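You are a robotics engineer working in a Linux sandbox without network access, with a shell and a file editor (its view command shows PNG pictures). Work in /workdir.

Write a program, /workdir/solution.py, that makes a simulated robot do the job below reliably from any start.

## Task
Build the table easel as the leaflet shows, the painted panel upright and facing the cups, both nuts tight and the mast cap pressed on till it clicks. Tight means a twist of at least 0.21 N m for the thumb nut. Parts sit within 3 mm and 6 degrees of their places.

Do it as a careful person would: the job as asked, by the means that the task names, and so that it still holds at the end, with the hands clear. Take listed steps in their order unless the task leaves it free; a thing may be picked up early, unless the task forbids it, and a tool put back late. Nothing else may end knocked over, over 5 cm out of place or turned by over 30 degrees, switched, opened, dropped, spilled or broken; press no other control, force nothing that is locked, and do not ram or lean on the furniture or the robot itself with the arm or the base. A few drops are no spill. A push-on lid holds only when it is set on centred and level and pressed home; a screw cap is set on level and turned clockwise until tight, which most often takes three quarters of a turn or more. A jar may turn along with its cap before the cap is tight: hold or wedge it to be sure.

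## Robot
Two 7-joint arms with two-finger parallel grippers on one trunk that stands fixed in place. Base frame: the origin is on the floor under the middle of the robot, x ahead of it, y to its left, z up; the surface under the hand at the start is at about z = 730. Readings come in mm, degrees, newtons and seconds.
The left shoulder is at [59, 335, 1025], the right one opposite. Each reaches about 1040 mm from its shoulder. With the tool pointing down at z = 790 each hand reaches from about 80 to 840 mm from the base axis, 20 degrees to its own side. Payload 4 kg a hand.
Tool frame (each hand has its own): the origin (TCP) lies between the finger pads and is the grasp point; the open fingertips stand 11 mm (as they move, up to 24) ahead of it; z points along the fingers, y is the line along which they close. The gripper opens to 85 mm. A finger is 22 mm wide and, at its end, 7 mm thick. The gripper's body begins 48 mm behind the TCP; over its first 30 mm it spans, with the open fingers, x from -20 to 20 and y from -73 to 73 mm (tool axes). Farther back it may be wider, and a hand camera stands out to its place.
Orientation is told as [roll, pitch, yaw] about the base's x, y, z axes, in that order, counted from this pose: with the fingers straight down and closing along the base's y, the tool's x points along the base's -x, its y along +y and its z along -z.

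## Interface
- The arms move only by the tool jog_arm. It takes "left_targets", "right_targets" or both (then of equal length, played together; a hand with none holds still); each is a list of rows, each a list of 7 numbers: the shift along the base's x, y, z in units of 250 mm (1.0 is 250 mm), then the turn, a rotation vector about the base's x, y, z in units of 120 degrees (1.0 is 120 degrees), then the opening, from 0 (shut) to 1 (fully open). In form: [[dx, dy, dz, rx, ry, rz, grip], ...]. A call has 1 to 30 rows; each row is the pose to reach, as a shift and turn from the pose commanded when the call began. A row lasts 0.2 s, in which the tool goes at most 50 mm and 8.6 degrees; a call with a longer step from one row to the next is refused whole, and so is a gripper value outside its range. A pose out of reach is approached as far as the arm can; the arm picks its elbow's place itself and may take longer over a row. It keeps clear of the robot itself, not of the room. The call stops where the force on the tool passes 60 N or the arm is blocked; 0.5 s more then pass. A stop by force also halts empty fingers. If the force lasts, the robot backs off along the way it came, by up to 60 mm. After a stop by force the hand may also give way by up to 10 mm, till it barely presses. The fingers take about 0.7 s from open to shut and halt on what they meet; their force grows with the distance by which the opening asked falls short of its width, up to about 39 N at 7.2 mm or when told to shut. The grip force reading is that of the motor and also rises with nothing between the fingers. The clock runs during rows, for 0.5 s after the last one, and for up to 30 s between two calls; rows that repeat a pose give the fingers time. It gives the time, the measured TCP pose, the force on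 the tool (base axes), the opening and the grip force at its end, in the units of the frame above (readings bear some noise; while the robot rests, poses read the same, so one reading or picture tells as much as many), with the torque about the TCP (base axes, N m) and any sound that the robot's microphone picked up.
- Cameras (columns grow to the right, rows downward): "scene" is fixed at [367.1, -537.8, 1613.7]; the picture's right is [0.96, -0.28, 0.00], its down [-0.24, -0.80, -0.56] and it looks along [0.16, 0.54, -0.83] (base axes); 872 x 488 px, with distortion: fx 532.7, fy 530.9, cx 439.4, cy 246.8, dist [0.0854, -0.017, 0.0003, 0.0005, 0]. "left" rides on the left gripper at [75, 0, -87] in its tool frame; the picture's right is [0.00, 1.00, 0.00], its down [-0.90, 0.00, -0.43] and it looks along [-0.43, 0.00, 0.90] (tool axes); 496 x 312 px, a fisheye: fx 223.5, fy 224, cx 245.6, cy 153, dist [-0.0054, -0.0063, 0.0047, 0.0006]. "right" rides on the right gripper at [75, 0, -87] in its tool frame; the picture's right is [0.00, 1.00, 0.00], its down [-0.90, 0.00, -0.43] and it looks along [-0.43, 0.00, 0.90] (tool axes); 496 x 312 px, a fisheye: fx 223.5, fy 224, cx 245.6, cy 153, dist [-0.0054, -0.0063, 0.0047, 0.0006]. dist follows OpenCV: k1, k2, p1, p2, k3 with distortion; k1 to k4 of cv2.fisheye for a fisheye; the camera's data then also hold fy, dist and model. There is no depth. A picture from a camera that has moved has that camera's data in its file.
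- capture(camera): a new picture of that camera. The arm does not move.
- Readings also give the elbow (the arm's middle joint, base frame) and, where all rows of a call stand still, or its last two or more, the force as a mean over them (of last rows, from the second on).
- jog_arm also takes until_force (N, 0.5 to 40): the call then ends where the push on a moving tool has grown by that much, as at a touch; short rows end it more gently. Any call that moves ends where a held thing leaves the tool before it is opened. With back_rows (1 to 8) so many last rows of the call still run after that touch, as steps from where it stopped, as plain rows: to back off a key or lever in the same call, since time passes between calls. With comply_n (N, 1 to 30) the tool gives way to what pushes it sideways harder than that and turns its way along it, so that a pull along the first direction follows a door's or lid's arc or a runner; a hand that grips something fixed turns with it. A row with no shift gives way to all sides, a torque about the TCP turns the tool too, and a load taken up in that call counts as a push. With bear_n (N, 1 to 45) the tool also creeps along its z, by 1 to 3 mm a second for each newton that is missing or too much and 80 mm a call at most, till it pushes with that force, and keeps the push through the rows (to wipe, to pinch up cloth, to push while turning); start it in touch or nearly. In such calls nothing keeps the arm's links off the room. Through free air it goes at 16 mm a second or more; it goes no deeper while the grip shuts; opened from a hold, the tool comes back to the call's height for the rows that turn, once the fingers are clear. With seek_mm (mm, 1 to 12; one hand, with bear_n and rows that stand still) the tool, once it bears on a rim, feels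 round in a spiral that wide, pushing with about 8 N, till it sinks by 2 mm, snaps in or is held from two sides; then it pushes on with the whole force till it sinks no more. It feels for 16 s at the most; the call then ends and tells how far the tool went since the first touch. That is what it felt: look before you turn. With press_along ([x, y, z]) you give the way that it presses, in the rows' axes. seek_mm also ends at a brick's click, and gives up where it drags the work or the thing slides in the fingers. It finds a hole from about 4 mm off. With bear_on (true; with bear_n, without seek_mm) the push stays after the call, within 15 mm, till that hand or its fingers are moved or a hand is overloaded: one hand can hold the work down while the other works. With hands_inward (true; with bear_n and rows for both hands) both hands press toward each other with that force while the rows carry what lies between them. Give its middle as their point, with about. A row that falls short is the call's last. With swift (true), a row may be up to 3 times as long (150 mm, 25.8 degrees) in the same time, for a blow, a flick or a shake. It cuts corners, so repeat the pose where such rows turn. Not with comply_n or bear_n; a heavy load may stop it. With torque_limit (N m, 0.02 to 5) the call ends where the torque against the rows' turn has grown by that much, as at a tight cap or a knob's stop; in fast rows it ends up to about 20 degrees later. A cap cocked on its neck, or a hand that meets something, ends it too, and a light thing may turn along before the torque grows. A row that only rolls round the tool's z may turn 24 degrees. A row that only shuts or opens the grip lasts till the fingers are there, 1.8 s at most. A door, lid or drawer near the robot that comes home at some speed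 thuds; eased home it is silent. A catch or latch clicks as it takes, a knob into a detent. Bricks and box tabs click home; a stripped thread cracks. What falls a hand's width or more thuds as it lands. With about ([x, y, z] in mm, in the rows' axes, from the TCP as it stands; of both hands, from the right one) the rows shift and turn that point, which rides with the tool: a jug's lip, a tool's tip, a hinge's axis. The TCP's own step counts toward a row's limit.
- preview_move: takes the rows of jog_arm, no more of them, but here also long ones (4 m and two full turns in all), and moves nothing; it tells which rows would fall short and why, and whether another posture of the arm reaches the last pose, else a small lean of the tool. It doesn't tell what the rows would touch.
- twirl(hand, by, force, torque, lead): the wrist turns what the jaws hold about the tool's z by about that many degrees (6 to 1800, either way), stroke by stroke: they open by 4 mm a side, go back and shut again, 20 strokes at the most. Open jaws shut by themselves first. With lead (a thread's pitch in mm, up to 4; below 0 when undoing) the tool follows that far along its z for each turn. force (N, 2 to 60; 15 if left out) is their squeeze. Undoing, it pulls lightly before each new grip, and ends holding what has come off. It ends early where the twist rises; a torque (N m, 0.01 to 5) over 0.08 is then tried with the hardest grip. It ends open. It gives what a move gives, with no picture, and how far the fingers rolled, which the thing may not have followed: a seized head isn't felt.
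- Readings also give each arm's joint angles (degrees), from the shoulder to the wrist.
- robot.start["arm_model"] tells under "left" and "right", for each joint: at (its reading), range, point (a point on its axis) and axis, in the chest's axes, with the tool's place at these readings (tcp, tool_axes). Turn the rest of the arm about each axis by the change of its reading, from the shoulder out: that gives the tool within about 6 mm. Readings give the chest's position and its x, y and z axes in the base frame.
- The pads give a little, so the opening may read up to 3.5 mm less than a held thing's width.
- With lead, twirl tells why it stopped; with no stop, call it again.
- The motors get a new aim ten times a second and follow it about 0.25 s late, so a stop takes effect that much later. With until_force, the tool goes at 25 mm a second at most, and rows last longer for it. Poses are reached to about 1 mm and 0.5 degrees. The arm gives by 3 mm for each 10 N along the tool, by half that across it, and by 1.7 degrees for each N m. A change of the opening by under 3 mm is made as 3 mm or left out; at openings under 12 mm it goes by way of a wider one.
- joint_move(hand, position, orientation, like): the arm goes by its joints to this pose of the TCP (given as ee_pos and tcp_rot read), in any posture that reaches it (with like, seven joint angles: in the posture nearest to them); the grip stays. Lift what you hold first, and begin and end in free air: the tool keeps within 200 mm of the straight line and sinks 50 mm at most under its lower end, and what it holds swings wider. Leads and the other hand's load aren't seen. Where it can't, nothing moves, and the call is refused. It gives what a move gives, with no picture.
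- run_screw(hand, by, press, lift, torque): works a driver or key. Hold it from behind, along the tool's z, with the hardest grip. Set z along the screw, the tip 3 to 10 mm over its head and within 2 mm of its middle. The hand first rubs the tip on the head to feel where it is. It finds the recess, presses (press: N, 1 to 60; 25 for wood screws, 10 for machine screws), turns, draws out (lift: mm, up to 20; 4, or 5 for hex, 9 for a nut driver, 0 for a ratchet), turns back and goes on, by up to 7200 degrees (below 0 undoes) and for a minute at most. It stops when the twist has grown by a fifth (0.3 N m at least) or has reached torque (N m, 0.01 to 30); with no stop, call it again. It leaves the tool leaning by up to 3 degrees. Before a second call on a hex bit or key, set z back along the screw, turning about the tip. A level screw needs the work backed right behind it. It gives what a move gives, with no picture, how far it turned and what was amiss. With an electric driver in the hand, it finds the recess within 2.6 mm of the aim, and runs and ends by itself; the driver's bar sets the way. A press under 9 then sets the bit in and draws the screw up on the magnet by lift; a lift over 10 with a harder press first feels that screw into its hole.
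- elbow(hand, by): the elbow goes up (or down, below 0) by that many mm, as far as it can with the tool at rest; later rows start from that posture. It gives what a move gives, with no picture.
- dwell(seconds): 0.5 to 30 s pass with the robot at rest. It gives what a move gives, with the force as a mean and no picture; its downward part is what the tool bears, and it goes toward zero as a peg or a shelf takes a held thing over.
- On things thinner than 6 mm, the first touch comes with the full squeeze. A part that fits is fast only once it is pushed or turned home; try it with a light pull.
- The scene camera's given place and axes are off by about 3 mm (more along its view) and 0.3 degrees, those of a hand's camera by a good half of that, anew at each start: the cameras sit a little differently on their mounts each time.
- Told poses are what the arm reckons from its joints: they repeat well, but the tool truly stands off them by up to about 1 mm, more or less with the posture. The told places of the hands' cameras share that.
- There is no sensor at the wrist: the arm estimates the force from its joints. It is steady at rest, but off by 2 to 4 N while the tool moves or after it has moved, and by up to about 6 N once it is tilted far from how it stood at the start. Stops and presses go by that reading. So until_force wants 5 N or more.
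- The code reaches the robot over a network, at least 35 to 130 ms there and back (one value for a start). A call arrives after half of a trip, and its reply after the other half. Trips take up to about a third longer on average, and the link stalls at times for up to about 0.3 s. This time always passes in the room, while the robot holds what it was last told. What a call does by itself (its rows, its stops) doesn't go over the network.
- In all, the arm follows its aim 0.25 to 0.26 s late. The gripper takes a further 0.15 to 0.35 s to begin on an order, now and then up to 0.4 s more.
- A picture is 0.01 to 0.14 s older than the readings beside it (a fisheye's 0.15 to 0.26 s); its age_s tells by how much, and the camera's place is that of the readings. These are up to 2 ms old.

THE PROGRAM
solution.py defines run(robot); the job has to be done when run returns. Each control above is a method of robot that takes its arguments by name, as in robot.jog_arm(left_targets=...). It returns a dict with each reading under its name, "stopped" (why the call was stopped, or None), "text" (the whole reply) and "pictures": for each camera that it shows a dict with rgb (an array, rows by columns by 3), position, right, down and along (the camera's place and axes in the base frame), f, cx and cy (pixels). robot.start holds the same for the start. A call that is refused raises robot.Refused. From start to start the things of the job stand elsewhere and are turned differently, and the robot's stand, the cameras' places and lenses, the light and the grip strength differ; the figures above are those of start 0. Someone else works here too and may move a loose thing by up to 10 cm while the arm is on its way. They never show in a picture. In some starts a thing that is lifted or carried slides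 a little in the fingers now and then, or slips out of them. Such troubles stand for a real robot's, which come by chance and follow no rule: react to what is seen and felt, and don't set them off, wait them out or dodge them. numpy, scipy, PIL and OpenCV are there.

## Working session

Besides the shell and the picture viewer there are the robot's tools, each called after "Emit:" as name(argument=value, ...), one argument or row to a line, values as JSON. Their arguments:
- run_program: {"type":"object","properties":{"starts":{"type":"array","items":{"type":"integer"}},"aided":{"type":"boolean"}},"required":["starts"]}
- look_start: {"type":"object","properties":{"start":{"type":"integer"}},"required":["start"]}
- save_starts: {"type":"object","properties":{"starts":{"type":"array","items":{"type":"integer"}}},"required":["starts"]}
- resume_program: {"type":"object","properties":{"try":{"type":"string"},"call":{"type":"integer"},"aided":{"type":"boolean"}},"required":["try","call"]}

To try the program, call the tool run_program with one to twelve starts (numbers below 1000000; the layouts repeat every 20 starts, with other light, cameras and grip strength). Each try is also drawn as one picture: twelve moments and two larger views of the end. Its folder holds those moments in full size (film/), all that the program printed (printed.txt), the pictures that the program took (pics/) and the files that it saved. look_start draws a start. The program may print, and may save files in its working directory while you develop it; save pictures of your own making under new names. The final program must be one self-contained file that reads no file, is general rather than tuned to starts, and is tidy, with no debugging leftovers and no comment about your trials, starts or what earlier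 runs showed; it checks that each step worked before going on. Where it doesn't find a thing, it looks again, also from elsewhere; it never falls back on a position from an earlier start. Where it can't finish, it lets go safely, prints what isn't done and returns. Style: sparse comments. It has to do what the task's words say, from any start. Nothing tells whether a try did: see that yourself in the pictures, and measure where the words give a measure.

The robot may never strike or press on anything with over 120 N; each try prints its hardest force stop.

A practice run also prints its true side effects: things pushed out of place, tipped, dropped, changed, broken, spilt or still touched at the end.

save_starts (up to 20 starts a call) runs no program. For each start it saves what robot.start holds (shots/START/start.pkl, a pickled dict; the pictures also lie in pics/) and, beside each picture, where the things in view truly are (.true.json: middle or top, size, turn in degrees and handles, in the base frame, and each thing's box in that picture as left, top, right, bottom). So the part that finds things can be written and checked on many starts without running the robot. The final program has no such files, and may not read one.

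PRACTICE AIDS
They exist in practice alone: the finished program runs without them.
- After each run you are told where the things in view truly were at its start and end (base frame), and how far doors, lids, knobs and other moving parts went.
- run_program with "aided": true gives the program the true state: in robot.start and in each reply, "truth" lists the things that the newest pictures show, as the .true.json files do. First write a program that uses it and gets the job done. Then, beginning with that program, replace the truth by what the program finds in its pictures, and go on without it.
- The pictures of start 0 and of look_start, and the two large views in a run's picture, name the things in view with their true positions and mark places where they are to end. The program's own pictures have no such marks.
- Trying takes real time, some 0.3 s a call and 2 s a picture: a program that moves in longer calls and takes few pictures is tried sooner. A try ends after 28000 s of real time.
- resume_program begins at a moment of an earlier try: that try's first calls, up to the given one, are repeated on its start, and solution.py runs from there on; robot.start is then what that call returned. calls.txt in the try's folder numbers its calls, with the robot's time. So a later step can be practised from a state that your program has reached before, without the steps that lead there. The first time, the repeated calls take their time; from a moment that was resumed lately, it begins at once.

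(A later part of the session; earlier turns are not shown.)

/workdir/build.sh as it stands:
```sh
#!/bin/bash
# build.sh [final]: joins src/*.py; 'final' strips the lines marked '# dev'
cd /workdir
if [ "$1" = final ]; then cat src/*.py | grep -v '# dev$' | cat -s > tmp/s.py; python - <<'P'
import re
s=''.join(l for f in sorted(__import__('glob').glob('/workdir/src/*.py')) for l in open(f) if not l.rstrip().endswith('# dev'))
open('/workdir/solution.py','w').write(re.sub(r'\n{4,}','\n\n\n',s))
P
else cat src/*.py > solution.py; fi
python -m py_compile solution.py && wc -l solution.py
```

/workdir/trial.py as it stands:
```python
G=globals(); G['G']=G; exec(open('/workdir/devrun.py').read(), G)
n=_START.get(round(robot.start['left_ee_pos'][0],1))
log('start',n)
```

```bash
cd /workdir && for n in 128 129 130 131 132 133 134 135 136 137 138 139; do echo "# $n"; grep -h "proud\|shove\|poke\|pegs out\|peg out" runs/054_start$n/log.txt | cut -c1-150 | head -8; done; grep "review" runs/054_start129/log.txt | cut -c1-260
```

```text
# 128
   shoved 13.5 False (0.23577513898827004, 0.2561557130879442) [-5.  -0.9  0.7]
   shoved 13.0 False (0.7778381896073666, 0.26377998316617013) [-2.9 -0.3 -1.4]
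   shoved 16.5 False (20.528289156111608, 0.2446806638821317) [ 3.1 -0.7  0.4]
# 129
   shoved 14.0 False (1.4420963071216086, 0.3461150614243149) [ 0.9 -0.1  2.3]
   shoved 14.0 False (1.2122809338816964, 0.20221924610450606) [-1.5 -0.3  3. ]
   shoved 12.5 False (21.200220046163682, 0.7762939449761126) [ 4.8 -3.1 -0.4]
# 130
   shoved 12.5 False (0.40342310447298924, 0.22825287793187435) [-2.6 -0.8  0.5]
   shoved 13.0 False (0.16634460330475023, 0.1686617408183811) [-4.2 -0.4  1. ]
   shoved 17.0 False (21.811666166763665, 0.7437800054628417) [ 5.2  0.1 -1.3]
# 131
   shoved 12.5 False (0.8970850933926011, 0.45841364796536677) [-2.4 -3.6  3.1]
   shoved 13.0 False (0.40897060850599654, 0.2999972655377057) [-3.5 -0.5 -0.8]
   shoved 16.5 False (21.46212023342588, 0.11800744921471809) [ 3.3 -2.9  0. ]
# 132
   shoved 13.5 False (0.8395523697798108, 0.32642558519071285) [-3.3 -1.3 -0.4]
   shoved 13.5 False (0.8947710307812177, 0.0953385725344223) [-4.3 -0.3 -0.4]
   shoved 15.0 False (19.79774995627441, 0.48928573827070515) [ 2.5 -1.  -2.1]
# 133
   shoved 14.0 False (0.4590644663514503, 0.3660861751554205) [-3.4 -1.7 -0.9]
   shoved 13.5 False (0.5835898263923427, 0.28575037206758663) [-3.9 -0.1  0.6]
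   shoved 13.0 False (21.40704515935491, 0.36617980674189954) [ 4.9 -1.9  0.6]
# 134
   shoved 14.0 False (0.8834295681930856, 0.31021494417046674) [-1.2  0.4 -1.2]
   shoved 13.5 False (0.5237883315978606, 0.305000226341903) [-1.2 -1.3  0. ]
   shoved 14.0 False (20.896423025721084, 0.3206858581379571) [7.6 0.2 0.3]
# 135
   shoved 12.5 False (0.8713819414074268, 0.29765003782494537) [-2.8 -0.9 -0.4]
   shoved 13.0 False (0.6157840725551624, 0.3104351978937473) [-1.7 -0.2  0.2]
   shoved 15.0 False (19.86705664326411, 0.3635758531926841) [3.5 0.1 1.7]
# 136
   shoved 13.5 False (0.31884410789180656, 0.15654210310056013) [-4.  -2.6 -2.2]
   shoved 14.5 False (0.755566127879023, 0.30972414828564104) [-3.7  0.8 -1.6]
   shoved 16.5 False (21.128503428696757, 0.5253425999187018) [ 4.   0.  -2.1]
# 137
   shoved 13.0 False (0.5356580619572909, 0.22603460681747417) [-5.7 -2.5  2.2]
   shoved 13.5 False (0.4718108896270342, 0.1101222264304743) [-2.   0.8  2. ]
   shoved 16.0 False (20.84318009076395, 0.306137397978983) [ 5.5 -1.  -0.3]
# 138
   shoved 12.5 False (0.2919533715723041, 0.38336011529390557) [-0.9 -1.2  0.7]
   shoved 13.5 False (0.7700616368796522, 0.27301645955293485) [0.7 0.7 0.4]
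   shoved 15.0 False (19.44993566035051, 0.41876215851843507) [ 5.5  0.6 -0.7]
# 139
   shoved 14.0 False (0.7236502753641185, 0.18477441806497868) [-6.4 -2.9 -0.2]
   shoved 14.0 False (0.5098566931014813, 0.123651940075976) [-6.5 -2.9  0.2]
   shoved 17.0 False (21.184820342370863, 0.33060846141392003) [ 4.5 -2.3  0.2]
664 review #[82, 83] base m0.58 upright m0.48 upright m0.58 peg m0.00 peg m0.00 ledge m0.44 rail m0.68 washer m0.00 washer m0.61 nut m0.52
863 review #[91, 92] base m0.55 upright m0.46 upright m0.43 peg m0.00 peg m0.00 ledge m0.46 rail m0.69 washer m0.00 washer m0.00 nut m0.66 nut m0.53
1331 review #[148, 149] base m0.40 upright m0.00 upright m0.46 peg m0.00 peg m0.00 ledge m0.55 rail m0.47 washer m0.00 washer m0.04 nut m0.00 nut m0.51 mast m0.53 peg m0.08 panel m0.49 clamp m0.34 cap m0.64 cup m0.29 cup m0.46
```

```bash
cd /workdir && grep -h "reseat " runs/054_start*/log.txt | wc -l; grep -c "no reseat" runs/054_start*/log.txt | grep -v ":0"; ./build.sh final && python unused.py && grep -n "log(\|note(\|open(\|trial\|SKIP\|# dev\|print(" solution.py; tail -28 solution.py; grep -n "#" solution.py | grep -v "# -----" | cut -c1-170; cp solution.py tmp/final_055.py; rm -rf tmp/src_055; cp -r src tmp/src_055
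```

```text
24
2752 solution.py
never used run
never used __len__
never used __getitem__
attrs set()
undefined set()
longest 148
463:            colours = np.log(self.sample(self.rgb, uv)[0] + 8.)
464:            colours = colours[colours[:, 1] > np.log(50)]
470:        return greys[-1] if greys else np.log([190.] * 3)
474:        r, g, b = np.moveaxis(np.log(rgb + np.float32(8)) - self.grey.astype(np.float32), -1, 0)
861:        light = np.log(view.sample(view.image, uv)[..., 0].reshape(24, 4, -1).mean(1) + 150)
2752:        print('Not done:', fault)
        views = self.review()
        for thing in self.fitted.values():
            if not self.shown([thing], views) and not self.present(thing, views[-1]):
                self.faults.append(f'the {thing.kind} is not seen in its place')
            elif thing.kind == 'cup' and openness(thing, views) < -.4:
                self.faults.append('a cup stands upside down')

    def leave(self):
        """Puts down what is still held and takes the hands away."""
        for arm in self.arms if self.mat else ():
            for action in (self.put_back, self.escape):
                with contextlib.suppress(Failed, Astray, self.robot.Refused):
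                    if arm.thing:
                        action(arm)
            with contextlib.suppress(Failed, self.robot.Refused):
                self.park(arm)


def run(robot):
    builder = Builder(robot)
    try:
        builder.build()
    except Exception as reason:
        left = dict.fromkeys(kind for kind, side in STEPS if (kind, side) not in builder.fitted)
        builder.faults.append(f'{reason}; still to fit: {", ".join(left) or "nothing"}')
    builder.leave()
    for fault in builder.faults:
        print('Not done:', fault)
338:# How each kind may lie (apart from its heading): as a rule, and after a fall. Then the headings that look alike.
405:# Likeness from brightness, warmth and redness, all measured against the mat's grey.
640:# How far the tops of the easel's flat parts lie over their origins.
780:        # The panel's edges are bare wood.
805:        # A thing that looks a little too small seems to lie farther off, which is no real shift.
898:        # Without its cradle a peg rests on its tip.
1178:# For each kind: the closing axes with the widths across them, the spots to grip, and how far the tips go past a spot.
1379:# The table stands in a corner: the arms keep within this distance to the left of the mat's middle.
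1381:# From this height a hand may swing about without meeting the easel.
1436:                # Shut fingers that come away from a touch are taken to have lost something.
1443:                # The joints stick a little, so the commanded pose is learnt from many readings.
1524:            # The arm is in its own way: it rolls off the wrist's stop or goes back the way it came, and lifts its elbow.
1569:        # The hand's pose and the camera's are two noisy readings of the same thing.
1694:        # One that has not fallen may still stand about where it stood.
1742:# The leaflet's steps: a part, and on which side of the easel it goes.
1748:# The thread's pitch, the height of a tight nut on its post, and more turning than it takes to get there.
1751:# How far the parts that take a peg give way under a push.
1753:# Sharp-edged fits go in corner first: the corner, the tilt, where it starts beside its place and how far past that it is drawn.
1760:# How deep that corner is when the tilted part rests on the rim.
1788:        # The ledge keeps what tilt its play allows, which spares the arm's reach.
1837:        # A cup's bottom has play; only its wall, which begins higher up, fits closely.
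1941:        # The hand's own camera cannot tell how a peg or a washer tilts.
1984:        # A washer that lies flat offers so little edge that the fingertips have to brush the ground.
1994:        # The fingers centre a part and square it up, but leave it as it was along the pads.
2082:        # A tilted part that cannot be taken square is taken a little askew.
2218:            # The force reading is unsteady, so a stop is tried again.
2220:        # A part that only binds in the fingers sinks home by itself.
2268:                # One post is in and now leans along with the ledge.
2373:                # A part that slips out at its very place may well stay there, if a little behind the hand.
2391:            # The last twist turns the whole easel a little.
2460:            # A part that turns up nowhere else is merely hard to see.
2591:            # Held quite plumb, it would tip the mast back.
```

Emit:
run_program(
  starts=[140,141,142,143,144,145,146,147,148,149,150,151],
)

```text
start 140: the program ran to its end; ended at 1171 s after 603 calls; force stops 0; side effects: none; picture: runs/055_start140/film.png
truly, at the start (base frame, mm): easel upright middle [602.0, 240.0, 752.0], turned -90.0 degrees; thick washer middle [465.0, -135.0, 752.0], turned -90.0 degrees; white water cup middle [576.0, -297.0, 759.0], turned 78.0 degrees; easel upright middle [602.0, 296.0, 752.0], turned -90.0 degrees; thick washer middle [465.0, -185.0, 752.0], turned -90.0 degrees; white water cup middle [789.0, -235.0, 747.0], turned -93.0 degrees; dark peg middle [553.0, -125.0, 750.0], turned -90.0 degrees; dark peg middle [553.0, -177.0, 750.0], turned -90.0 degrees; dark peg middle [537.0, -229.0, 750.0], turned -90.0 degrees; grooved ledge middle [474.0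, 84.0, 757.0], turned -78.0 degrees; easel cross rail middle [590.0, 360.0, 753.0], turned 0.0 degrees; short mast middle [512.0, 427.0, 749.0], turned -90.0 degrees; painted panel middle [699.0, -245.0, 817.0], turned -90.0 degrees; panel clamp middle [618.0, 427.0, 753.0], turned -90.0 degrees; thumb nut middle [415.0, -254.0, 740.0], turned -131.0 degrees; thumb nut middle [510.0, -333.0, 749.0], turned 132.0 degrees
truly, at the end (base frame, mm): easel upright middle [661.0, -35.0, 850.0], turned -92.0 degrees; white water cup middle [581.0, 18.0, 777.0], turned 93.0 degrees; easel upright middle [660.0, 145.0, 850.0], turned -92.0 degrees; white water cup middle [581.0, 90.0, 777.0], turned -62.0 degrees; dark peg middle [666.0, 56.0, 926.0], turned -89.0 degrees; grooved ledge middle [654.0, 55.0, 818.0], turned -90.0 degrees; easel cross rail middle [661.0, 56.0, 925.0], turned -89.0 degrees; short mast middle [662.0, 56.0, 958.0], turned -89.0 degrees; painted panel middle [638.0, 55.0, 888.0], turned -90.0 degrees; panel clamp middle [649.0, 55.0, 965.0], turned -89.0 degrees; thumb nut middle [660.0, 145.0, 947.0], turned -162.0 degrees; thumb nut middle [661.0, -35.0, 947.0], turned 130.0 degrees; mast cap middle [662.0, 56.0, 1003.0], turned -35.0 degrees

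start 141: the program ran to its end; ended at 1132 s after 596 calls; force stops 0; side effects: none; picture: runs/055_start141/film.png
truly, at the start (base frame, mm): easel upright middle [552.0, 240.0, 752.0], turned -90.0 degrees; thick washer middle [415.0, -135.0, 752.0], turned -90.0 degrees; white water cup middle [559.0, -340.0, 759.0], turned 136.0 degrees; easel upright middle [552.0, 296.0, 752.0], turned -90.0 degrees; thick washer middle [415.0, -185.0, 752.0], turned -90.0 degrees; white water cup middle [651.0, -141.0, 759.0], turned 17.0 degrees; dark peg middle [503.0, -125.0, 750.0], turned -90.0 degrees; dark peg middle [503.0, -177.0, 750.0], turned -90.0 degrees; dark peg middle [487.0, -229.0, 750.0], turned -90.0 degrees; grooved ledge middle [425.0, 55.0, 757.0], turned -90.0 degrees; easel cross rail middle [540.0, 360.0, 753.0], turned 0.0 degrees; short mast middle [462.0, 427.0, 749.0], turned -90.0 degrees; painted panel middle [648.0, -245.0, 817.0], turned -90.0 degrees; panel clamp middle [612.0, 495.0, 746.0], turned 111.0 degrees; thumb nut middle [454.0, -384.0, 742.0], turned -116.0 degrees; thumb nut middle [505.0, -270.0, 749.0], turned -13.0 degrees
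truly, at the end (base frame, mm): easel upright middle [610.0, -35.0, 850.0], turned -92.0 degrees; thick washer middle [610.0, -35.0, 938.0], turned -81.0 degrees; white water cup middle [530.0, 91.0, 777.0], turned 166.0 degrees; easel upright middle [610.0, 145.0, 850.0], turned -93.0 degrees; white water cup middle [530.0, 20.0, 777.0], turned 17.0 degrees; dark peg middle [617.0, 55.0, 927.0], turned -92.0 degrees; grooved ledge middle [603.0, 55.0, 818.0], turned -90.0 degrees; easel cross rail middle [610.0, 55.0, 925.0], turned -90.0 degrees; short mast middle [611.0, 55.0, 958.0], turned -90.0 degrees; painted panel middle [587.0, 56.0, 888.0], turned -90.0 degrees; panel clamp middle [599.0, 55.0, 964.0], turned -90.0 degrees; thumb nut middle [610.0, 145.0, 947.0], turned -21.0 degrees; thumb nut middle [610.0, -35.0, 947.0], turned -15.0 degrees; mast cap middle [612.0, 55.0, 1003.0], turned -135.0 degrees

start 142: the program ran to its end; ended at 1280 s after 682 calls; force stops 0; side effects: none; picture: runs/055_start142/film.png
truly, at the start (base frame, mm): easel upright middle [552.0, 340.0, 752.0], turned -90.0 degrees; thick washer middle [415.0, -35.0, 752.0], turned -90.0 degrees; white water cup middle [443.0, -240.0, 759.0], turned -175.0 degrees; easel upright middle [552.0, 396.0, 752.0], turned -90.0 degrees; thick washer middle [415.0, -85.0, 752.0], turned -90.0 degrees; white water cup middle [745.0, 255.0, 749.0], turned -94.0 degrees; dark peg middle [503.0, -25.0, 750.0], turned -90.0 degrees; dark peg middle [503.0, -77.0, 750.0], turned -90.0 degrees; dark peg middle [487.0, -129.0, 750.0], turned -90.0 degrees; grooved ledge middle [425.0, 155.0, 757.0], turned -90.0 degrees; easel cross rail middle [466.0, 600.0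, 746.0], turned 0.0 degrees; short mast middle [462.0, 527.0, 749.0], turned -90.0 degrees; painted panel middle [648.0, -145.0, 817.0], turned -90.0 degrees; panel clamp middle [557.0, 497.0, 753.0], turned -38.0 degrees; thumb nut middle [547.0, -150.0, 749.0], turned 75.0 degrees; thumb nut middle [384.0, -209.0, 749.0], turned 111.0 degrees
truly, at the end (base frame, mm): easel upright middle [611.0, 65.0, 850.0], turned -92.0 degrees; thick washer middle [610.0, 65.0, 938.0], turned -86.0 degrees; white water cup middle [531.0, 118.0, 777.0], turned -161.0 degrees; easel upright middle [610.0, 245.0, 850.0], turned -92.0 degrees; white water cup middle [531.0, 191.0, 777.0], turned -35.0 degrees; dark peg middle [615.0, 155.0, 927.0], turned -90.0 degrees; grooved ledge middle [603.0, 155.0, 818.0], turned -90.0 degrees; easel cross rail middle [610.0, 154.0, 925.0], turned -90.0 degrees; short mast middle [611.0, 154.0, 958.0], turned -90.0 degrees; painted panel middle [587.0, 155.0, 888.0], turned -90.0 degrees; panel clamp middle [599.0, 155.0, 964.0], turned -90.0 degrees; thumb nut middle [611.0, 65.0, 947.0], turned 80.0 degrees; thumb nut middle [610.0, 245.0, 947.0], turned 104.0 degrees; mast cap middle [612.0, 154.0, 1003.0], turned -120.0 degrees

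start 143: the program ran to its end; ended at 1241 s after 637 calls; force stops 0; side effects: none; picture: runs/055_start143/film.png
truly, at the start (base frame, mm): easel upright middle [502.0, 340.0, 752.0], turned -90.0 degrees; thick washer middle [365.0, -35.0, 752.0], turned -90.0 degrees; white water cup middle [471.0, -177.0, 759.0], turned 151.0 degrees; easel upright middle [502.0, 396.0, 752.0], turned -90.0 degrees; thick washer middle [365.0, -85.0, 752.0], turned -90.0 degrees; white water cup middle [545.0, -133.0, 759.0], turned 109.0 degrees; dark peg middle [453.0, -25.0, 750.0], turned -90.0 degrees; dark peg middle [453.0, -77.0, 750.0], turned -90.0 degrees; dark peg middle [437.0, -129.0, 750.0], turned -90.0 degrees; grooved ledge middle [375.0, 155.0, 757.0], turned -90.0 degrees; easel cross rail middle [490.0, 460.0, 753.0], turned 0.0 degrees; short mast middle [412.0, 527.0, 749.0], turned -90.0 degrees; painted panel middle [598.0, -145.0, 817.0], turned -90.0 degrees; panel clamp middle [556.0, 603.0, 743.0], turned 11.0 degrees; thumb nut middle [506.0, -236.0, 749.0], turned 112.0 degrees; thumb nut middle [326.0, -106.0, 749.0], turned 88.0 degrees
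truly, at the end (base frame, mm): easel upright middle [561.0, 65.0, 850.0], turned -92.0 degrees; thick washer middle [562.0, 65.0, 938.0], turned -99.0 degrees; white water cup middle [481.0, 191.0, 777.0], turned 167.0 degrees; easel upright middle [560.0, 245.0, 850.0], turned -92.0 degrees; white water cup middle [481.0, 118.0, 777.0], turned 124.0 degrees; dark peg middle [567.0, 154.0, 927.0], turned -90.0 degrees; grooved ledge middle [554.0, 155.0, 818.0], turned -90.0 degrees; easel cross rail middle [561.0, 154.0, 925.0], turned -89.0 degrees; short mast middle [562.0, 154.0, 958.0], turned -89.0 degrees; painted panel middle [538.0, 156.0, 888.0], turned -90.0 degrees; panel clamp middle [550.0, 154.0, 964.0], turned -89.0 degrees; thumb nut middle [560.0, 245.0, 947.0], turned 140.0 degrees; thumb nut middle [561.0, 65.0, 947.0], turned 75.0 degrees; mast cap middle [564.0, 154.0, 1003.0], turned -143.0 degrees

start 144: the program ran to its end; ended at 1250 s after 659 calls; force stops 0; side effects: none; picture: runs/055_start144/film.png
truly, at the start (base frame, mm): easel upright middle [452.0, 140.0, 752.0], turned -90.0 degrees; thick washer middle [315.0, -235.0, 752.0], turned -90.0 degrees; white water cup middle [364.0, -457.0, 759.0], turned 58.0 degrees; easel upright middle [452.0, 196.0, 752.0], turned -90.0 degrees; thick washer middle [315.0, -285.0, 752.0], turned -90.0 degrees; white water cup middle [551.0, -243.0, 759.0], turned -47.0 degrees; dark peg middle [403.0, -225.0, 750.0], turned -90.0 degrees; dark peg middle [403.0, -277.0, 750.0], turned -90.0 degrees; dark peg middle [387.0, -329.0, 750.0], turned -90.0 degrees; grooved ledge middle [277.0, -17.0, 757.0], turned -83.0 degrees; easel cross rail middle [395.0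, 260.0, 753.0], turned -172.0 degrees; short mast middle [362.0, 327.0, 749.0], turned -90.0 degrees; painted panel middle [548.0, -345.0, 817.0], turned -90.0 degrees; panel clamp middle [527.0, 368.0, 749.0], turned 51.0 degrees; thumb nut middle [483.0, -208.0, 749.0], turned 128.0 degrees; thumb nut middle [462.0, -418.0, 749.0], turned 12.0 degrees
truly, at the end (base frame, mm): easel upright middle [509.0, -135.0, 850.0], turned -92.0 degrees; white water cup middle [430.0, -9.0, 777.0], turned 119.0 degrees; easel upright middle [510.0, 45.0, 850.0], turned -93.0 degrees; white water cup middle [430.0, -81.0, 777.0], turned -31.0 degrees; grooved ledge middle [502.0, -45.0, 818.0], turned -90.0 degrees; easel cross rail middle [509.0, -45.0, 925.0], turned 90.0 degrees; short mast middle [510.0, -45.0, 958.0], turned -90.0 degrees; painted panel middle [486.0, -45.0, 888.0], turned -90.0 degrees; panel clamp middle [498.0, -45.0, 964.0], turned -90.0 degrees; thumb nut middle [509.0, -135.0, 947.0], turned 117.0 degrees; thumb nut middle [510.0, 45.0, 947.0], turned 31.0 degrees; mast cap middle [511.0, -45.0, 1003.0], turned -122.0 degrees

start 145: the program ran to its end; ended at 1429 s after 704 calls; force stops 0; side effects: none; picture: runs/055_start145/film.png
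truly, at the start (base frame, mm): easel upright middle [502.0, 240.0, 752.0], turned -90.0 degrees; thick washer middle [365.0, -135.0, 752.0], turned -90.0 degrees; white water cup middle [490.0, -325.0, 759.0], turned -26.0 degrees; easel upright middle [502.0, 296.0, 752.0], turned -90.0 degrees; thick washer middle [365.0, -185.0, 752.0], turned -90.0 degrees; white water cup middle [547.0, -257.0, 759.0], turned 149.0 degrees; dark peg middle [453.0, -125.0, 750.0], turned -90.0 degrees; dark peg middle [453.0, -177.0, 750.0], turned -90.0 degrees; dark peg middle [437.0, -229.0, 750.0], turned -90.0 degrees; grooved ledge middle [375.0, 55.0, 757.0], turned -90.0 degrees; easel cross rail middle [623.0, 451.0, 753.0], turned -47.0 degrees; short mast middle [412.0, 427.0, 749.0], turned -90.0 degrees; painted panel middle [598.0, -245.0, 817.0], turned -90.0 degrees; panel clamp middle [472.0, 484.0, 749.0], turned -79.0 degrees; thumb nut middle [314.0, -119.0, 740.0], turned 74.0 degrees; thumb nut middle [413.0, -353.0, 749.0], turned 153.0 degrees
truly, at the end (base frame, mm): easel upright middle [561.0, -34.0, 850.0], turned -92.0 degrees; white water cup middle [482.0, 91.0, 777.0], turned 3.0 degrees; easel upright middle [561.0, 145.0, 850.0], turned -92.0 degrees; thick washer middle [561.0, 145.0, 938.0], turned -83.0 degrees; white water cup middle [481.0, 19.0, 777.0], turned 164.0 degrees; grooved ledge middle [554.0, 55.0, 818.0], turned -90.0 degrees; easel cross rail middle [561.0, 55.0, 925.0], turned -90.0 degrees; short mast middle [562.0, 55.0, 958.0], turned -90.0 degrees; painted panel middle [539.0, 56.0, 888.0], turned -90.0 degrees; panel clamp middle [550.0, 56.0, 964.0], turned -90.0 degrees; thumb nut middle [561.0, -34.0, 947.0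], turned 35.0 degrees; thumb nut middle [561.0, 145.0, 947.0], turned 163.0 degrees; mast cap middle [563.0, 55.0, 1003.0], turned 72.0 degrees

start 146: the program ran to its end; ended at 1164 s after 605 calls; force stops 0; side effects: none; picture: runs/055_start146/film.png
truly, at the start (base frame, mm): easel upright middle [502.0, 240.0, 752.0], turned -90.0 degrees; thick washer middle [365.0, -135.0, 752.0], turned -90.0 degrees; white water cup middle [459.0, -304.0, 759.0], turned -84.0 degrees; easel upright middle [502.0, 296.0, 752.0], turned -90.0 degrees; thick washer middle [365.0, -185.0, 752.0], turned -90.0 degrees; white water cup middle [551.0, -315.0, 759.0], turned -45.0 degrees; dark peg middle [453.0, -125.0, 750.0], turned -90.0 degrees; dark peg middle [453.0, -177.0, 750.0], turned -90.0 degrees; dark peg middle [437.0, -229.0, 750.0], turned -90.0 degrees; grooved ledge middle [375.0, 55.0, 757.0], turned -90.0 degrees; easel cross rail middle [490.0, 360.0, 753.0], turned 0.0 degrees; short mast middle [412.0, 427.0, 749.0], turned -90.0 degrees; painted panel middle [598.0, -245.0, 817.0], turned -90.0 degrees; panel clamp middle [374.0, 497.0, 743.0], turned -25.0 degrees; thumb nut middle [390.0, -273.0, 749.0], turned -95.0 degrees; thumb nut middle [352.0, -227.0, 749.0], turned -13.0 degrees
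truly, at the end (base frame, mm): easel upright middle [560.0, -35.0, 850.0], turned -92.0 degrees; thick washer middle [560.0, -35.0, 938.0], turned -81.0 degrees; white water cup middle [480.0, 19.0, 777.0], turned -70.0 degrees; easel upright middle [560.0, 145.0, 850.0], turned -93.0 degrees; white water cup middle [480.0, 91.0, 777.0], turned -16.0 degrees; dark peg middle [565.0, 55.0, 927.0], turned -90.0 degrees; grooved ledge middle [553.0, 55.0, 818.0], turned -90.0 degrees; easel cross rail middle [560.0, 54.0, 925.0], turned -90.0 degrees; short mast middle [561.0, 54.0, 958.0], turned -90.0 degrees; painted panel middle [537.0, 55.0, 888.0], turned -90.0 degrees; panel clamp middle [549.0, 54.0, 964.0], turned -90.0 degrees; thumb nut middle [560.0, 145.0, 947.0], turned -113.0 degrees; thumb nut middle [560.0, -35.0, 947.0], turned -27.0 degrees; mast cap middle [562.0, 54.0, 1003.0], turned -48.0 degrees

start 147: the program ran to its end; ended at 1377 s after 717 calls; force stops 0; side effects: none; picture: runs/055_start147/film.png
truly, at the start (base frame, mm): easel upright middle [602.0, 290.0, 752.0], turned -90.0 degrees; thick washer middle [465.0, -85.0, 752.0], turned -90.0 degrees; white water cup middle [430.0, -291.0, 759.0], turned -88.0 degrees; easel upright middle [602.0, 346.0, 752.0], turned -90.0 degrees; thick washer middle [465.0, -135.0, 752.0], turned -90.0 degrees; white water cup middle [689.0, -304.0, 759.0], turned 99.0 degrees; dark peg middle [553.0, -75.0, 750.0], turned -90.0 degrees; dark peg middle [553.0, -127.0, 750.0], turned -90.0 degrees; dark peg middle [537.0, -179.0, 750.0], turned -90.0 degrees; grooved ledge middle [475.0, 105.0, 757.0], turned -90.0 degrees; easel cross rail middle [590.0, 410.0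, 753.0], turned 0.0 degrees; short mast middle [512.0, 477.0, 749.0], turned -90.0 degrees; painted panel middle [698.0, -195.0, 817.0], turned -90.0 degrees; panel clamp middle [648.0, 507.0, 752.0], turned -145.0 degrees; thumb nut middle [539.0, -338.0, 744.0], turned 177.0 degrees; thumb nut middle [633.0, -249.0, 749.0], turned 78.0 degrees
truly, at the end (base frame, mm): easel upright middle [542.0, -308.0, 758.0], turned -164.0 degrees; white water cup middle [580.0, 140.0, 777.0], turned -77.0 degrees; easel upright middle [715.0, -258.0, 767.0], turned -164.0 degrees; white water cup middle [580.0, 68.0, 777.0], turned 114.0 degrees; dark peg middle [528.0, -260.0, 765.0], turned -179.0 degrees; dark peg middle [701.0, -210.0, 773.0], turned -179.0 degrees; grooved ledge middle [620.0, -254.0, 772.0], turned -164.0 degrees; easel cross rail middle [651.0, -355.0, 757.0], turned -164.0 degrees; painted panel middle [628.0, -341.0, 774.0], turned -161.0 degrees; panel clamp middle [666.0, -408.0, 764.0], turned -162.0 degrees; thumb nut middle [742.0, -351.0, 759.0], turned 25.0 degrees; thumb nut middle [570.0, -401.0, 751.0], turned 16.0 degrees; mast cap middle [673.0, -429.0, 749.0], turned 30.0 degrees
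Not done: the upright is not seen in its place
Not done: the upright is not seen in its place
Not done: the ledge is not seen in its place
Not done: the washer is not seen in its place
Not done: the nut is not seen in its place
Not done: the mast is not seen in its place
Not done: the panel is not seen in its place
Not done: the clamp is not seen in its place
Not done: the cap is not seen in its place

start 148: the program ran to its end; ended at 1182 s after 613 calls; force stops 0; side effects: none; picture: runs/055_start148/film.png
truly, at the start (base frame, mm): easel upright middle [502.0, 190.0, 752.0], turned -90.0 degrees; thick washer middle [365.0, -185.0, 752.0], turned -90.0 degrees; white water cup middle [529.0, -286.0, 759.0], turned -130.0 degrees; easel upright middle [502.0, 246.0, 752.0], turned -90.0 degrees; thick washer middle [365.0, -235.0, 752.0], turned -90.0 degrees; white water cup middle [641.0, 8.0, 759.0], turned -177.0 degrees; dark peg middle [453.0, -175.0, 750.0], turned -90.0 degrees; dark peg middle [453.0, -227.0, 750.0], turned -90.0 degrees; dark peg middle [437.0, -279.0, 750.0], turned -90.0 degrees; grooved ledge middle [361.0, -45.0, 757.0], turned 95.0 degrees; easel cross rail middle [429.0, 324.0, 753.0], turned -6.0 degrees; short mast middle [412.0, 377.0, 749.0], turned -90.0 degrees; painted panel middle [598.0, -295.0, 817.0], turned -90.0 degrees; panel clamp middle [507.0, 442.0, 747.0], turned 61.0 degrees; thumb nut middle [480.0, -349.0, 749.0], turned 179.0 degrees; thumb nut middle [489.0, -416.0, 749.0], turned 137.0 degrees
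truly, at the end (base frame, mm): easel upright middle [561.0, -84.0, 850.0], turned -92.0 degrees; thick washer middle [562.0, -84.0, 938.0], turned -95.0 degrees; easel upright middle [561.0, 96.0, 850.0], turned -93.0 degrees; white water cup middle [481.0, -30.0, 777.0], turned -176.0 degrees; dark peg middle [559.0, 96.0, 799.0], turned -93.0 degrees; grooved ledge middle [554.0, 6.0, 818.0], turned -90.0 degrees; easel cross rail middle [561.0, 5.0, 925.0], turned -89.0 degrees; painted panel middle [538.0, 6.0, 888.0], turned -90.0 degrees; thumb nut middle [561.0, -84.0, 947.0], turned 166.0 degrees

start 149: the program ran to its end; ended at 1376 s after 709 calls; force stops 0; side effects: none; picture: runs/055_start149/film.png
truly, at the start (base frame, mm): easel upright middle [602.0, 340.0, 752.0], turned -90.0 degrees; thick washer middle [465.0, -35.0, 752.0], turned -90.0 degrees; white water cup middle [619.0, -315.0, 749.0], turned -5.0 degrees; easel upright middle [602.0, 396.0, 752.0], turned -90.0 degrees; thick washer middle [465.0, -85.0, 752.0], turned -90.0 degrees; white water cup middle [780.0, 41.0, 752.0], turned -86.0 degrees; dark peg middle [553.0, -25.0, 750.0], turned -90.0 degrees; dark peg middle [553.0, -77.0, 750.0], turned -90.0 degrees; dark peg middle [537.0, -129.0, 750.0], turned -90.0 degrees; grooved ledge middle [475.0, 155.0, 757.0], turned -90.0 degrees; easel cross rail middle [590.0, 460.0, 753.0], turned 0.0 degrees; short mast middle [512.0, 527.0, 749.0], turned -90.0 degrees; painted panel middle [698.0, -145.0, 817.0], turned -90.0 degrees; panel clamp middle [602.0, 583.0, 747.0], turned -24.0 degrees; thumb nut middle [541.0, -269.0, 749.0], turned 71.0 degrees; thumb nut middle [506.0, -189.0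, 749.0], turned -64.0 degrees
truly, at the end (base frame, mm): easel upright middle [660.0, 65.0, 850.0], turned -92.0 degrees; white water cup middle [582.0, 191.0, 777.0], turned 101.0 degrees; easel upright middle [660.0, 245.0, 850.0], turned -93.0 degrees; thick washer middle [661.0, 245.0, 938.0], turned -86.0 degrees; white water cup middle [580.0, 119.0, 777.0], turned -95.0 degrees; grooved ledge middle [653.0, 155.0, 818.0], turned -90.0 degrees; easel cross rail middle [660.0, 155.0, 925.0], turned -90.0 degrees; short mast middle [660.0, 155.0, 958.0], turned -90.0 degrees; painted panel middle [637.0, 156.0, 888.0], turned -90.0 degrees; panel clamp middle [648.0, 155.0, 965.0], turned -90.0 degrees; thumb nut middle [660.0, 245.0, 947.0], turned 104.0 degrees; thumb nut middle [660.0, 65.0, 947.0], turned -57.0 degrees; mast cap middle [660.0, 155.0, 1003.0], turned 8.0 degrees

start 150: the program ran to its end; ended at 1270 s after 644 calls; force stops 0; side effects: none; picture: runs/055_start150/film.png
truly, at the start (base frame, mm): easel upright middle [452.0, 340.0, 752.0], turned -90.0 degrees; thick washer middle [315.0, -35.0, 752.0], turned -90.0 degrees; white water cup middle [479.0, -314.0, 749.0], turned -2.0 degrees; easel upright middle [452.0, 396.0, 752.0], turned -90.0 degrees; thick washer middle [315.0, -85.0, 752.0], turned -90.0 degrees; white water cup middle [625.0, -173.0, 752.0], turned 134.0 degrees; dark peg middle [403.0, -25.0, 750.0], turned -90.0 degrees; dark peg middle [403.0, -77.0, 750.0], turned -90.0 degrees; dark peg middle [387.0, -129.0, 750.0], turned -90.0 degrees; grooved ledge middle [294.0, 279.0, 757.0], turned -88.0 degrees; easel cross rail middle [440.0, 460.0, 753.0], turned 0.0 degrees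; short mast middle [362.0, 527.0, 749.0], turned -90.0 degrees; painted panel middle [549.0, -145.0, 817.0], turned -90.0 degrees; panel clamp middle [449.0, 601.0, 744.0], turned -85.0 degrees; thumb nut middle [392.0, -273.0, 749.0], turned 102.0 degrees; thumb nut middle [462.0, -199.0, 749.0], turned -74.0 degrees
truly, at the end (base frame, mm): easel upright middle [510.0, 66.0, 850.0], turned -92.0 degrees; white water cup middle [430.0, 192.0, 777.0], turned 143.0 degrees; easel upright middle [510.0, 246.0, 850.0], turned -92.0 degrees; thick washer middle [510.0, 246.0, 938.0], turned -84.0 degrees; white water cup middle [430.0, 120.0, 777.0], turned 143.0 degrees; grooved ledge middle [503.0, 156.0, 818.0], turned -90.0 degrees; easel cross rail middle [509.0, 155.0, 925.0], turned -90.0 degrees; short mast middle [510.0, 156.0, 958.0], turned -90.0 degrees; painted panel middle [487.0, 157.0, 888.0], turned -90.0 degrees; panel clamp middle [498.0, 156.0, 964.0], turned -90.0 degrees; thumb nut middle [510.0, 246.0, 947.0], turned 77.0 degrees; thumb nut middle [510.0, 66.0, 947.0], turned -71.0 degrees; mast cap middle [511.0, 156.0, 1003.0], turned 82.0 degrees

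start 151: the program ran to its end; ended at 1238 s after 630 calls; force stops 0; side effects: none; picture: runs/055_start151/film.png
truly, at the start (base frame, mm): easel upright middle [502.0, 190.0, 752.0], turned -90.0 degrees; thick washer middle [365.0, -185.0, 752.0], turned -90.0 degrees; white water cup middle [365.0, -318.0, 759.0], turned -75.0 degrees; easel upright middle [502.0, 246.0, 752.0], turned -90.0 degrees; thick washer middle [365.0, -235.0, 752.0], turned -90.0 degrees; white water cup middle [639.0, -165.0, 759.0], turned 152.0 degrees; dark peg middle [453.0, -175.0, 750.0], turned -90.0 degrees; dark peg middle [453.0, -227.0, 750.0], turned -90.0 degrees; dark peg middle [437.0, -279.0, 750.0], turned -90.0 degrees; grooved ledge middle [375.0, 5.0, 757.0], turned -90.0 degrees; easel cross rail middle [402.0, 457.0, 743.0], turned 177.0 degrees; short mast middle [412.0, 377.0, 749.0], turned -90.0 degrees; painted panel middle [599.0, -295.0, 817.0], turned -90.0 degrees; panel clamp middle [620.0, 347.0, 749.0], turned -39.0 degrees; thumb nut middle [316.0, -135.0, 742.0], turned -93.0 degrees; thumb nut middle [500.0, -439.0, 744.0], turned 178.0 degrees
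truly, at the end (base frame, mm): easel upright middle [560.0, -84.0, 850.0], turned -92.0 degrees; thick washer middle [561.0, -84.0, 938.0], turned -96.0 degrees; white water cup middle [481.0, -30.0, 777.0], turned -60.0 degrees; easel upright middle [561.0, 95.0, 850.0], turned -93.0 degrees; thick washer middle [561.0, 95.0, 938.0], turned -85.0 degrees; white water cup middle [481.0, 42.0, 777.0], turned 152.0 degrees; dark peg middle [567.0, 6.0, 927.0], turned -90.0 degrees; grooved ledge middle [554.0, 6.0, 818.0], turned -90.0 degrees; easel cross rail middle [561.0, 6.0, 925.0], turned 90.0 degrees; short mast middle [561.0, 6.0, 958.0], turned -90.0 degrees; painted panel middle [538.0, 6.0, 888.0], turned -90.0 degrees; panel clamp middle [549.0, 7.0, 964.0], turned -90.0 degrees; thumb nut middle [560.0, -84.0, 947.0], turned -26.0 degrees; thumb nut middle [561.0, 95.0, 947.0], turned -146.0 degrees; mast cap middle [563.0, 6.0, 1003.0], turned -55.0 degrees
```

```bash
cd /workdir && tail -75 runs/055_start147/calls.txt | cut -c1-170; ls runs/055_start147 runs/055_start147/film; ls runs/055_start147/pics/*.png | tail -30 | xargs -n1 basename | tr '\n' ' '
```

```text
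643 1184.2 s jog_arm
644 1184.2 s capture
645 1192.4 s jog_arm
646 1199.0 s jog_arm
647 1205.7 s jog_arm
648 1206.5 s jog_arm
649 1222.5 s joint_move
650 1226.9 s jog_arm
651 1227.0 s capture
652 1232.3 s jog_arm
653 1236.1 s jog_arm
654 1236.1 s preview_move
655 1236.2 s capture
656 1237.5 s jog_arm
657 1239.5 s jog_arm
658 1240.9 s jog_arm
659 1241.8 s jog_arm
660 1243.2 s jog_arm
661 1244.4 s jog_arm
662 1249.0 s jog_arm
663 1253.6 s jog_arm
664 1253.7 s capture
665 1256.2 s jog_arm
666 1256.3 s capture
667 1261.0 s jog_arm
668 1265.5 s jog_arm
669 1266.7 s jog_arm
670 1266.8 s capture
671 1272.6 s jog_arm
672 1277.3 s jog_arm
673 1279.4 s jog_arm
674 1279.5 s capture
675 1284.3 s jog_arm
676 1287.6 s jog_arm
677 1287.7 s capture
678 1292.3 s jog_arm
679 1295.3 s jog_arm
680 1295.4 s capture
681 1300.4 s jog_arm
682 1300.4 s capture
683 1304.8 s jog_arm
684 1308.2 s jog_arm
685 1308.2 s capture
686 1310.4 s jog_arm
687 1310.4 s capture
688 1315.2 s jog_arm
689 1317.7 s jog_arm
690 1317.8 s capture
691 1321.2 s jog_arm
692 1321.2 s capture
693 1323.9 s jog_arm
694 1323.9 s capture
695 1327.1 s jog_arm
696 1327.2 s capture
697 1332.7 s jog_arm
698 1332.7 s capture
699 1336.8 s jog_arm
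700 1341.6 s jog_arm
701 1343.1 s jog_arm
702 1343.2 s capture
703 1345.7 s jog_arm
704 1345.8 s capture
705 1350.3 s jog_arm
706 1350.4 s capture
707 1353.9 s jog_arm
708 1354.0 s capture
709 1357.0 s jog_arm
710 1357.1 s capture
711 1363.1 s jog_arm
712 1364.7 s jog_arm
713 1368.2 s jog_arm
714 1368.2 s capture
715 1371.6 s jog_arm
716 1371.7 s capture
717 1376.6 s jog_arm
runs/055_start147:
calls.txt
film
film.png
pics
printed.txt
solution.py

runs/055_start147/film:
00_0s.png
01_63s.png
02_110s.png
03_155s.png
04_221s.png
05_308s.png
06_478s.png
07_662s.png
08_826s.png
09_970s.png
10_1199s.png
11_1377s.png
676_right.png 679_right.png 683_right.png 687_right.png 689_right.png 695_right.png 700_right.png 708_left.png 712_left.png 721_left.png 723_left.png 728_left.png 732_left.png 735_right.png 738_left.png 740_left.png 743_right.png 745_right.png 748_left.png 750_left.png 752_left.png 754_left.png 757_left.png 761_right.png 763_right.png 765_right.png 767_right.png 769_right.png 773_left.png 775_left.png 
```

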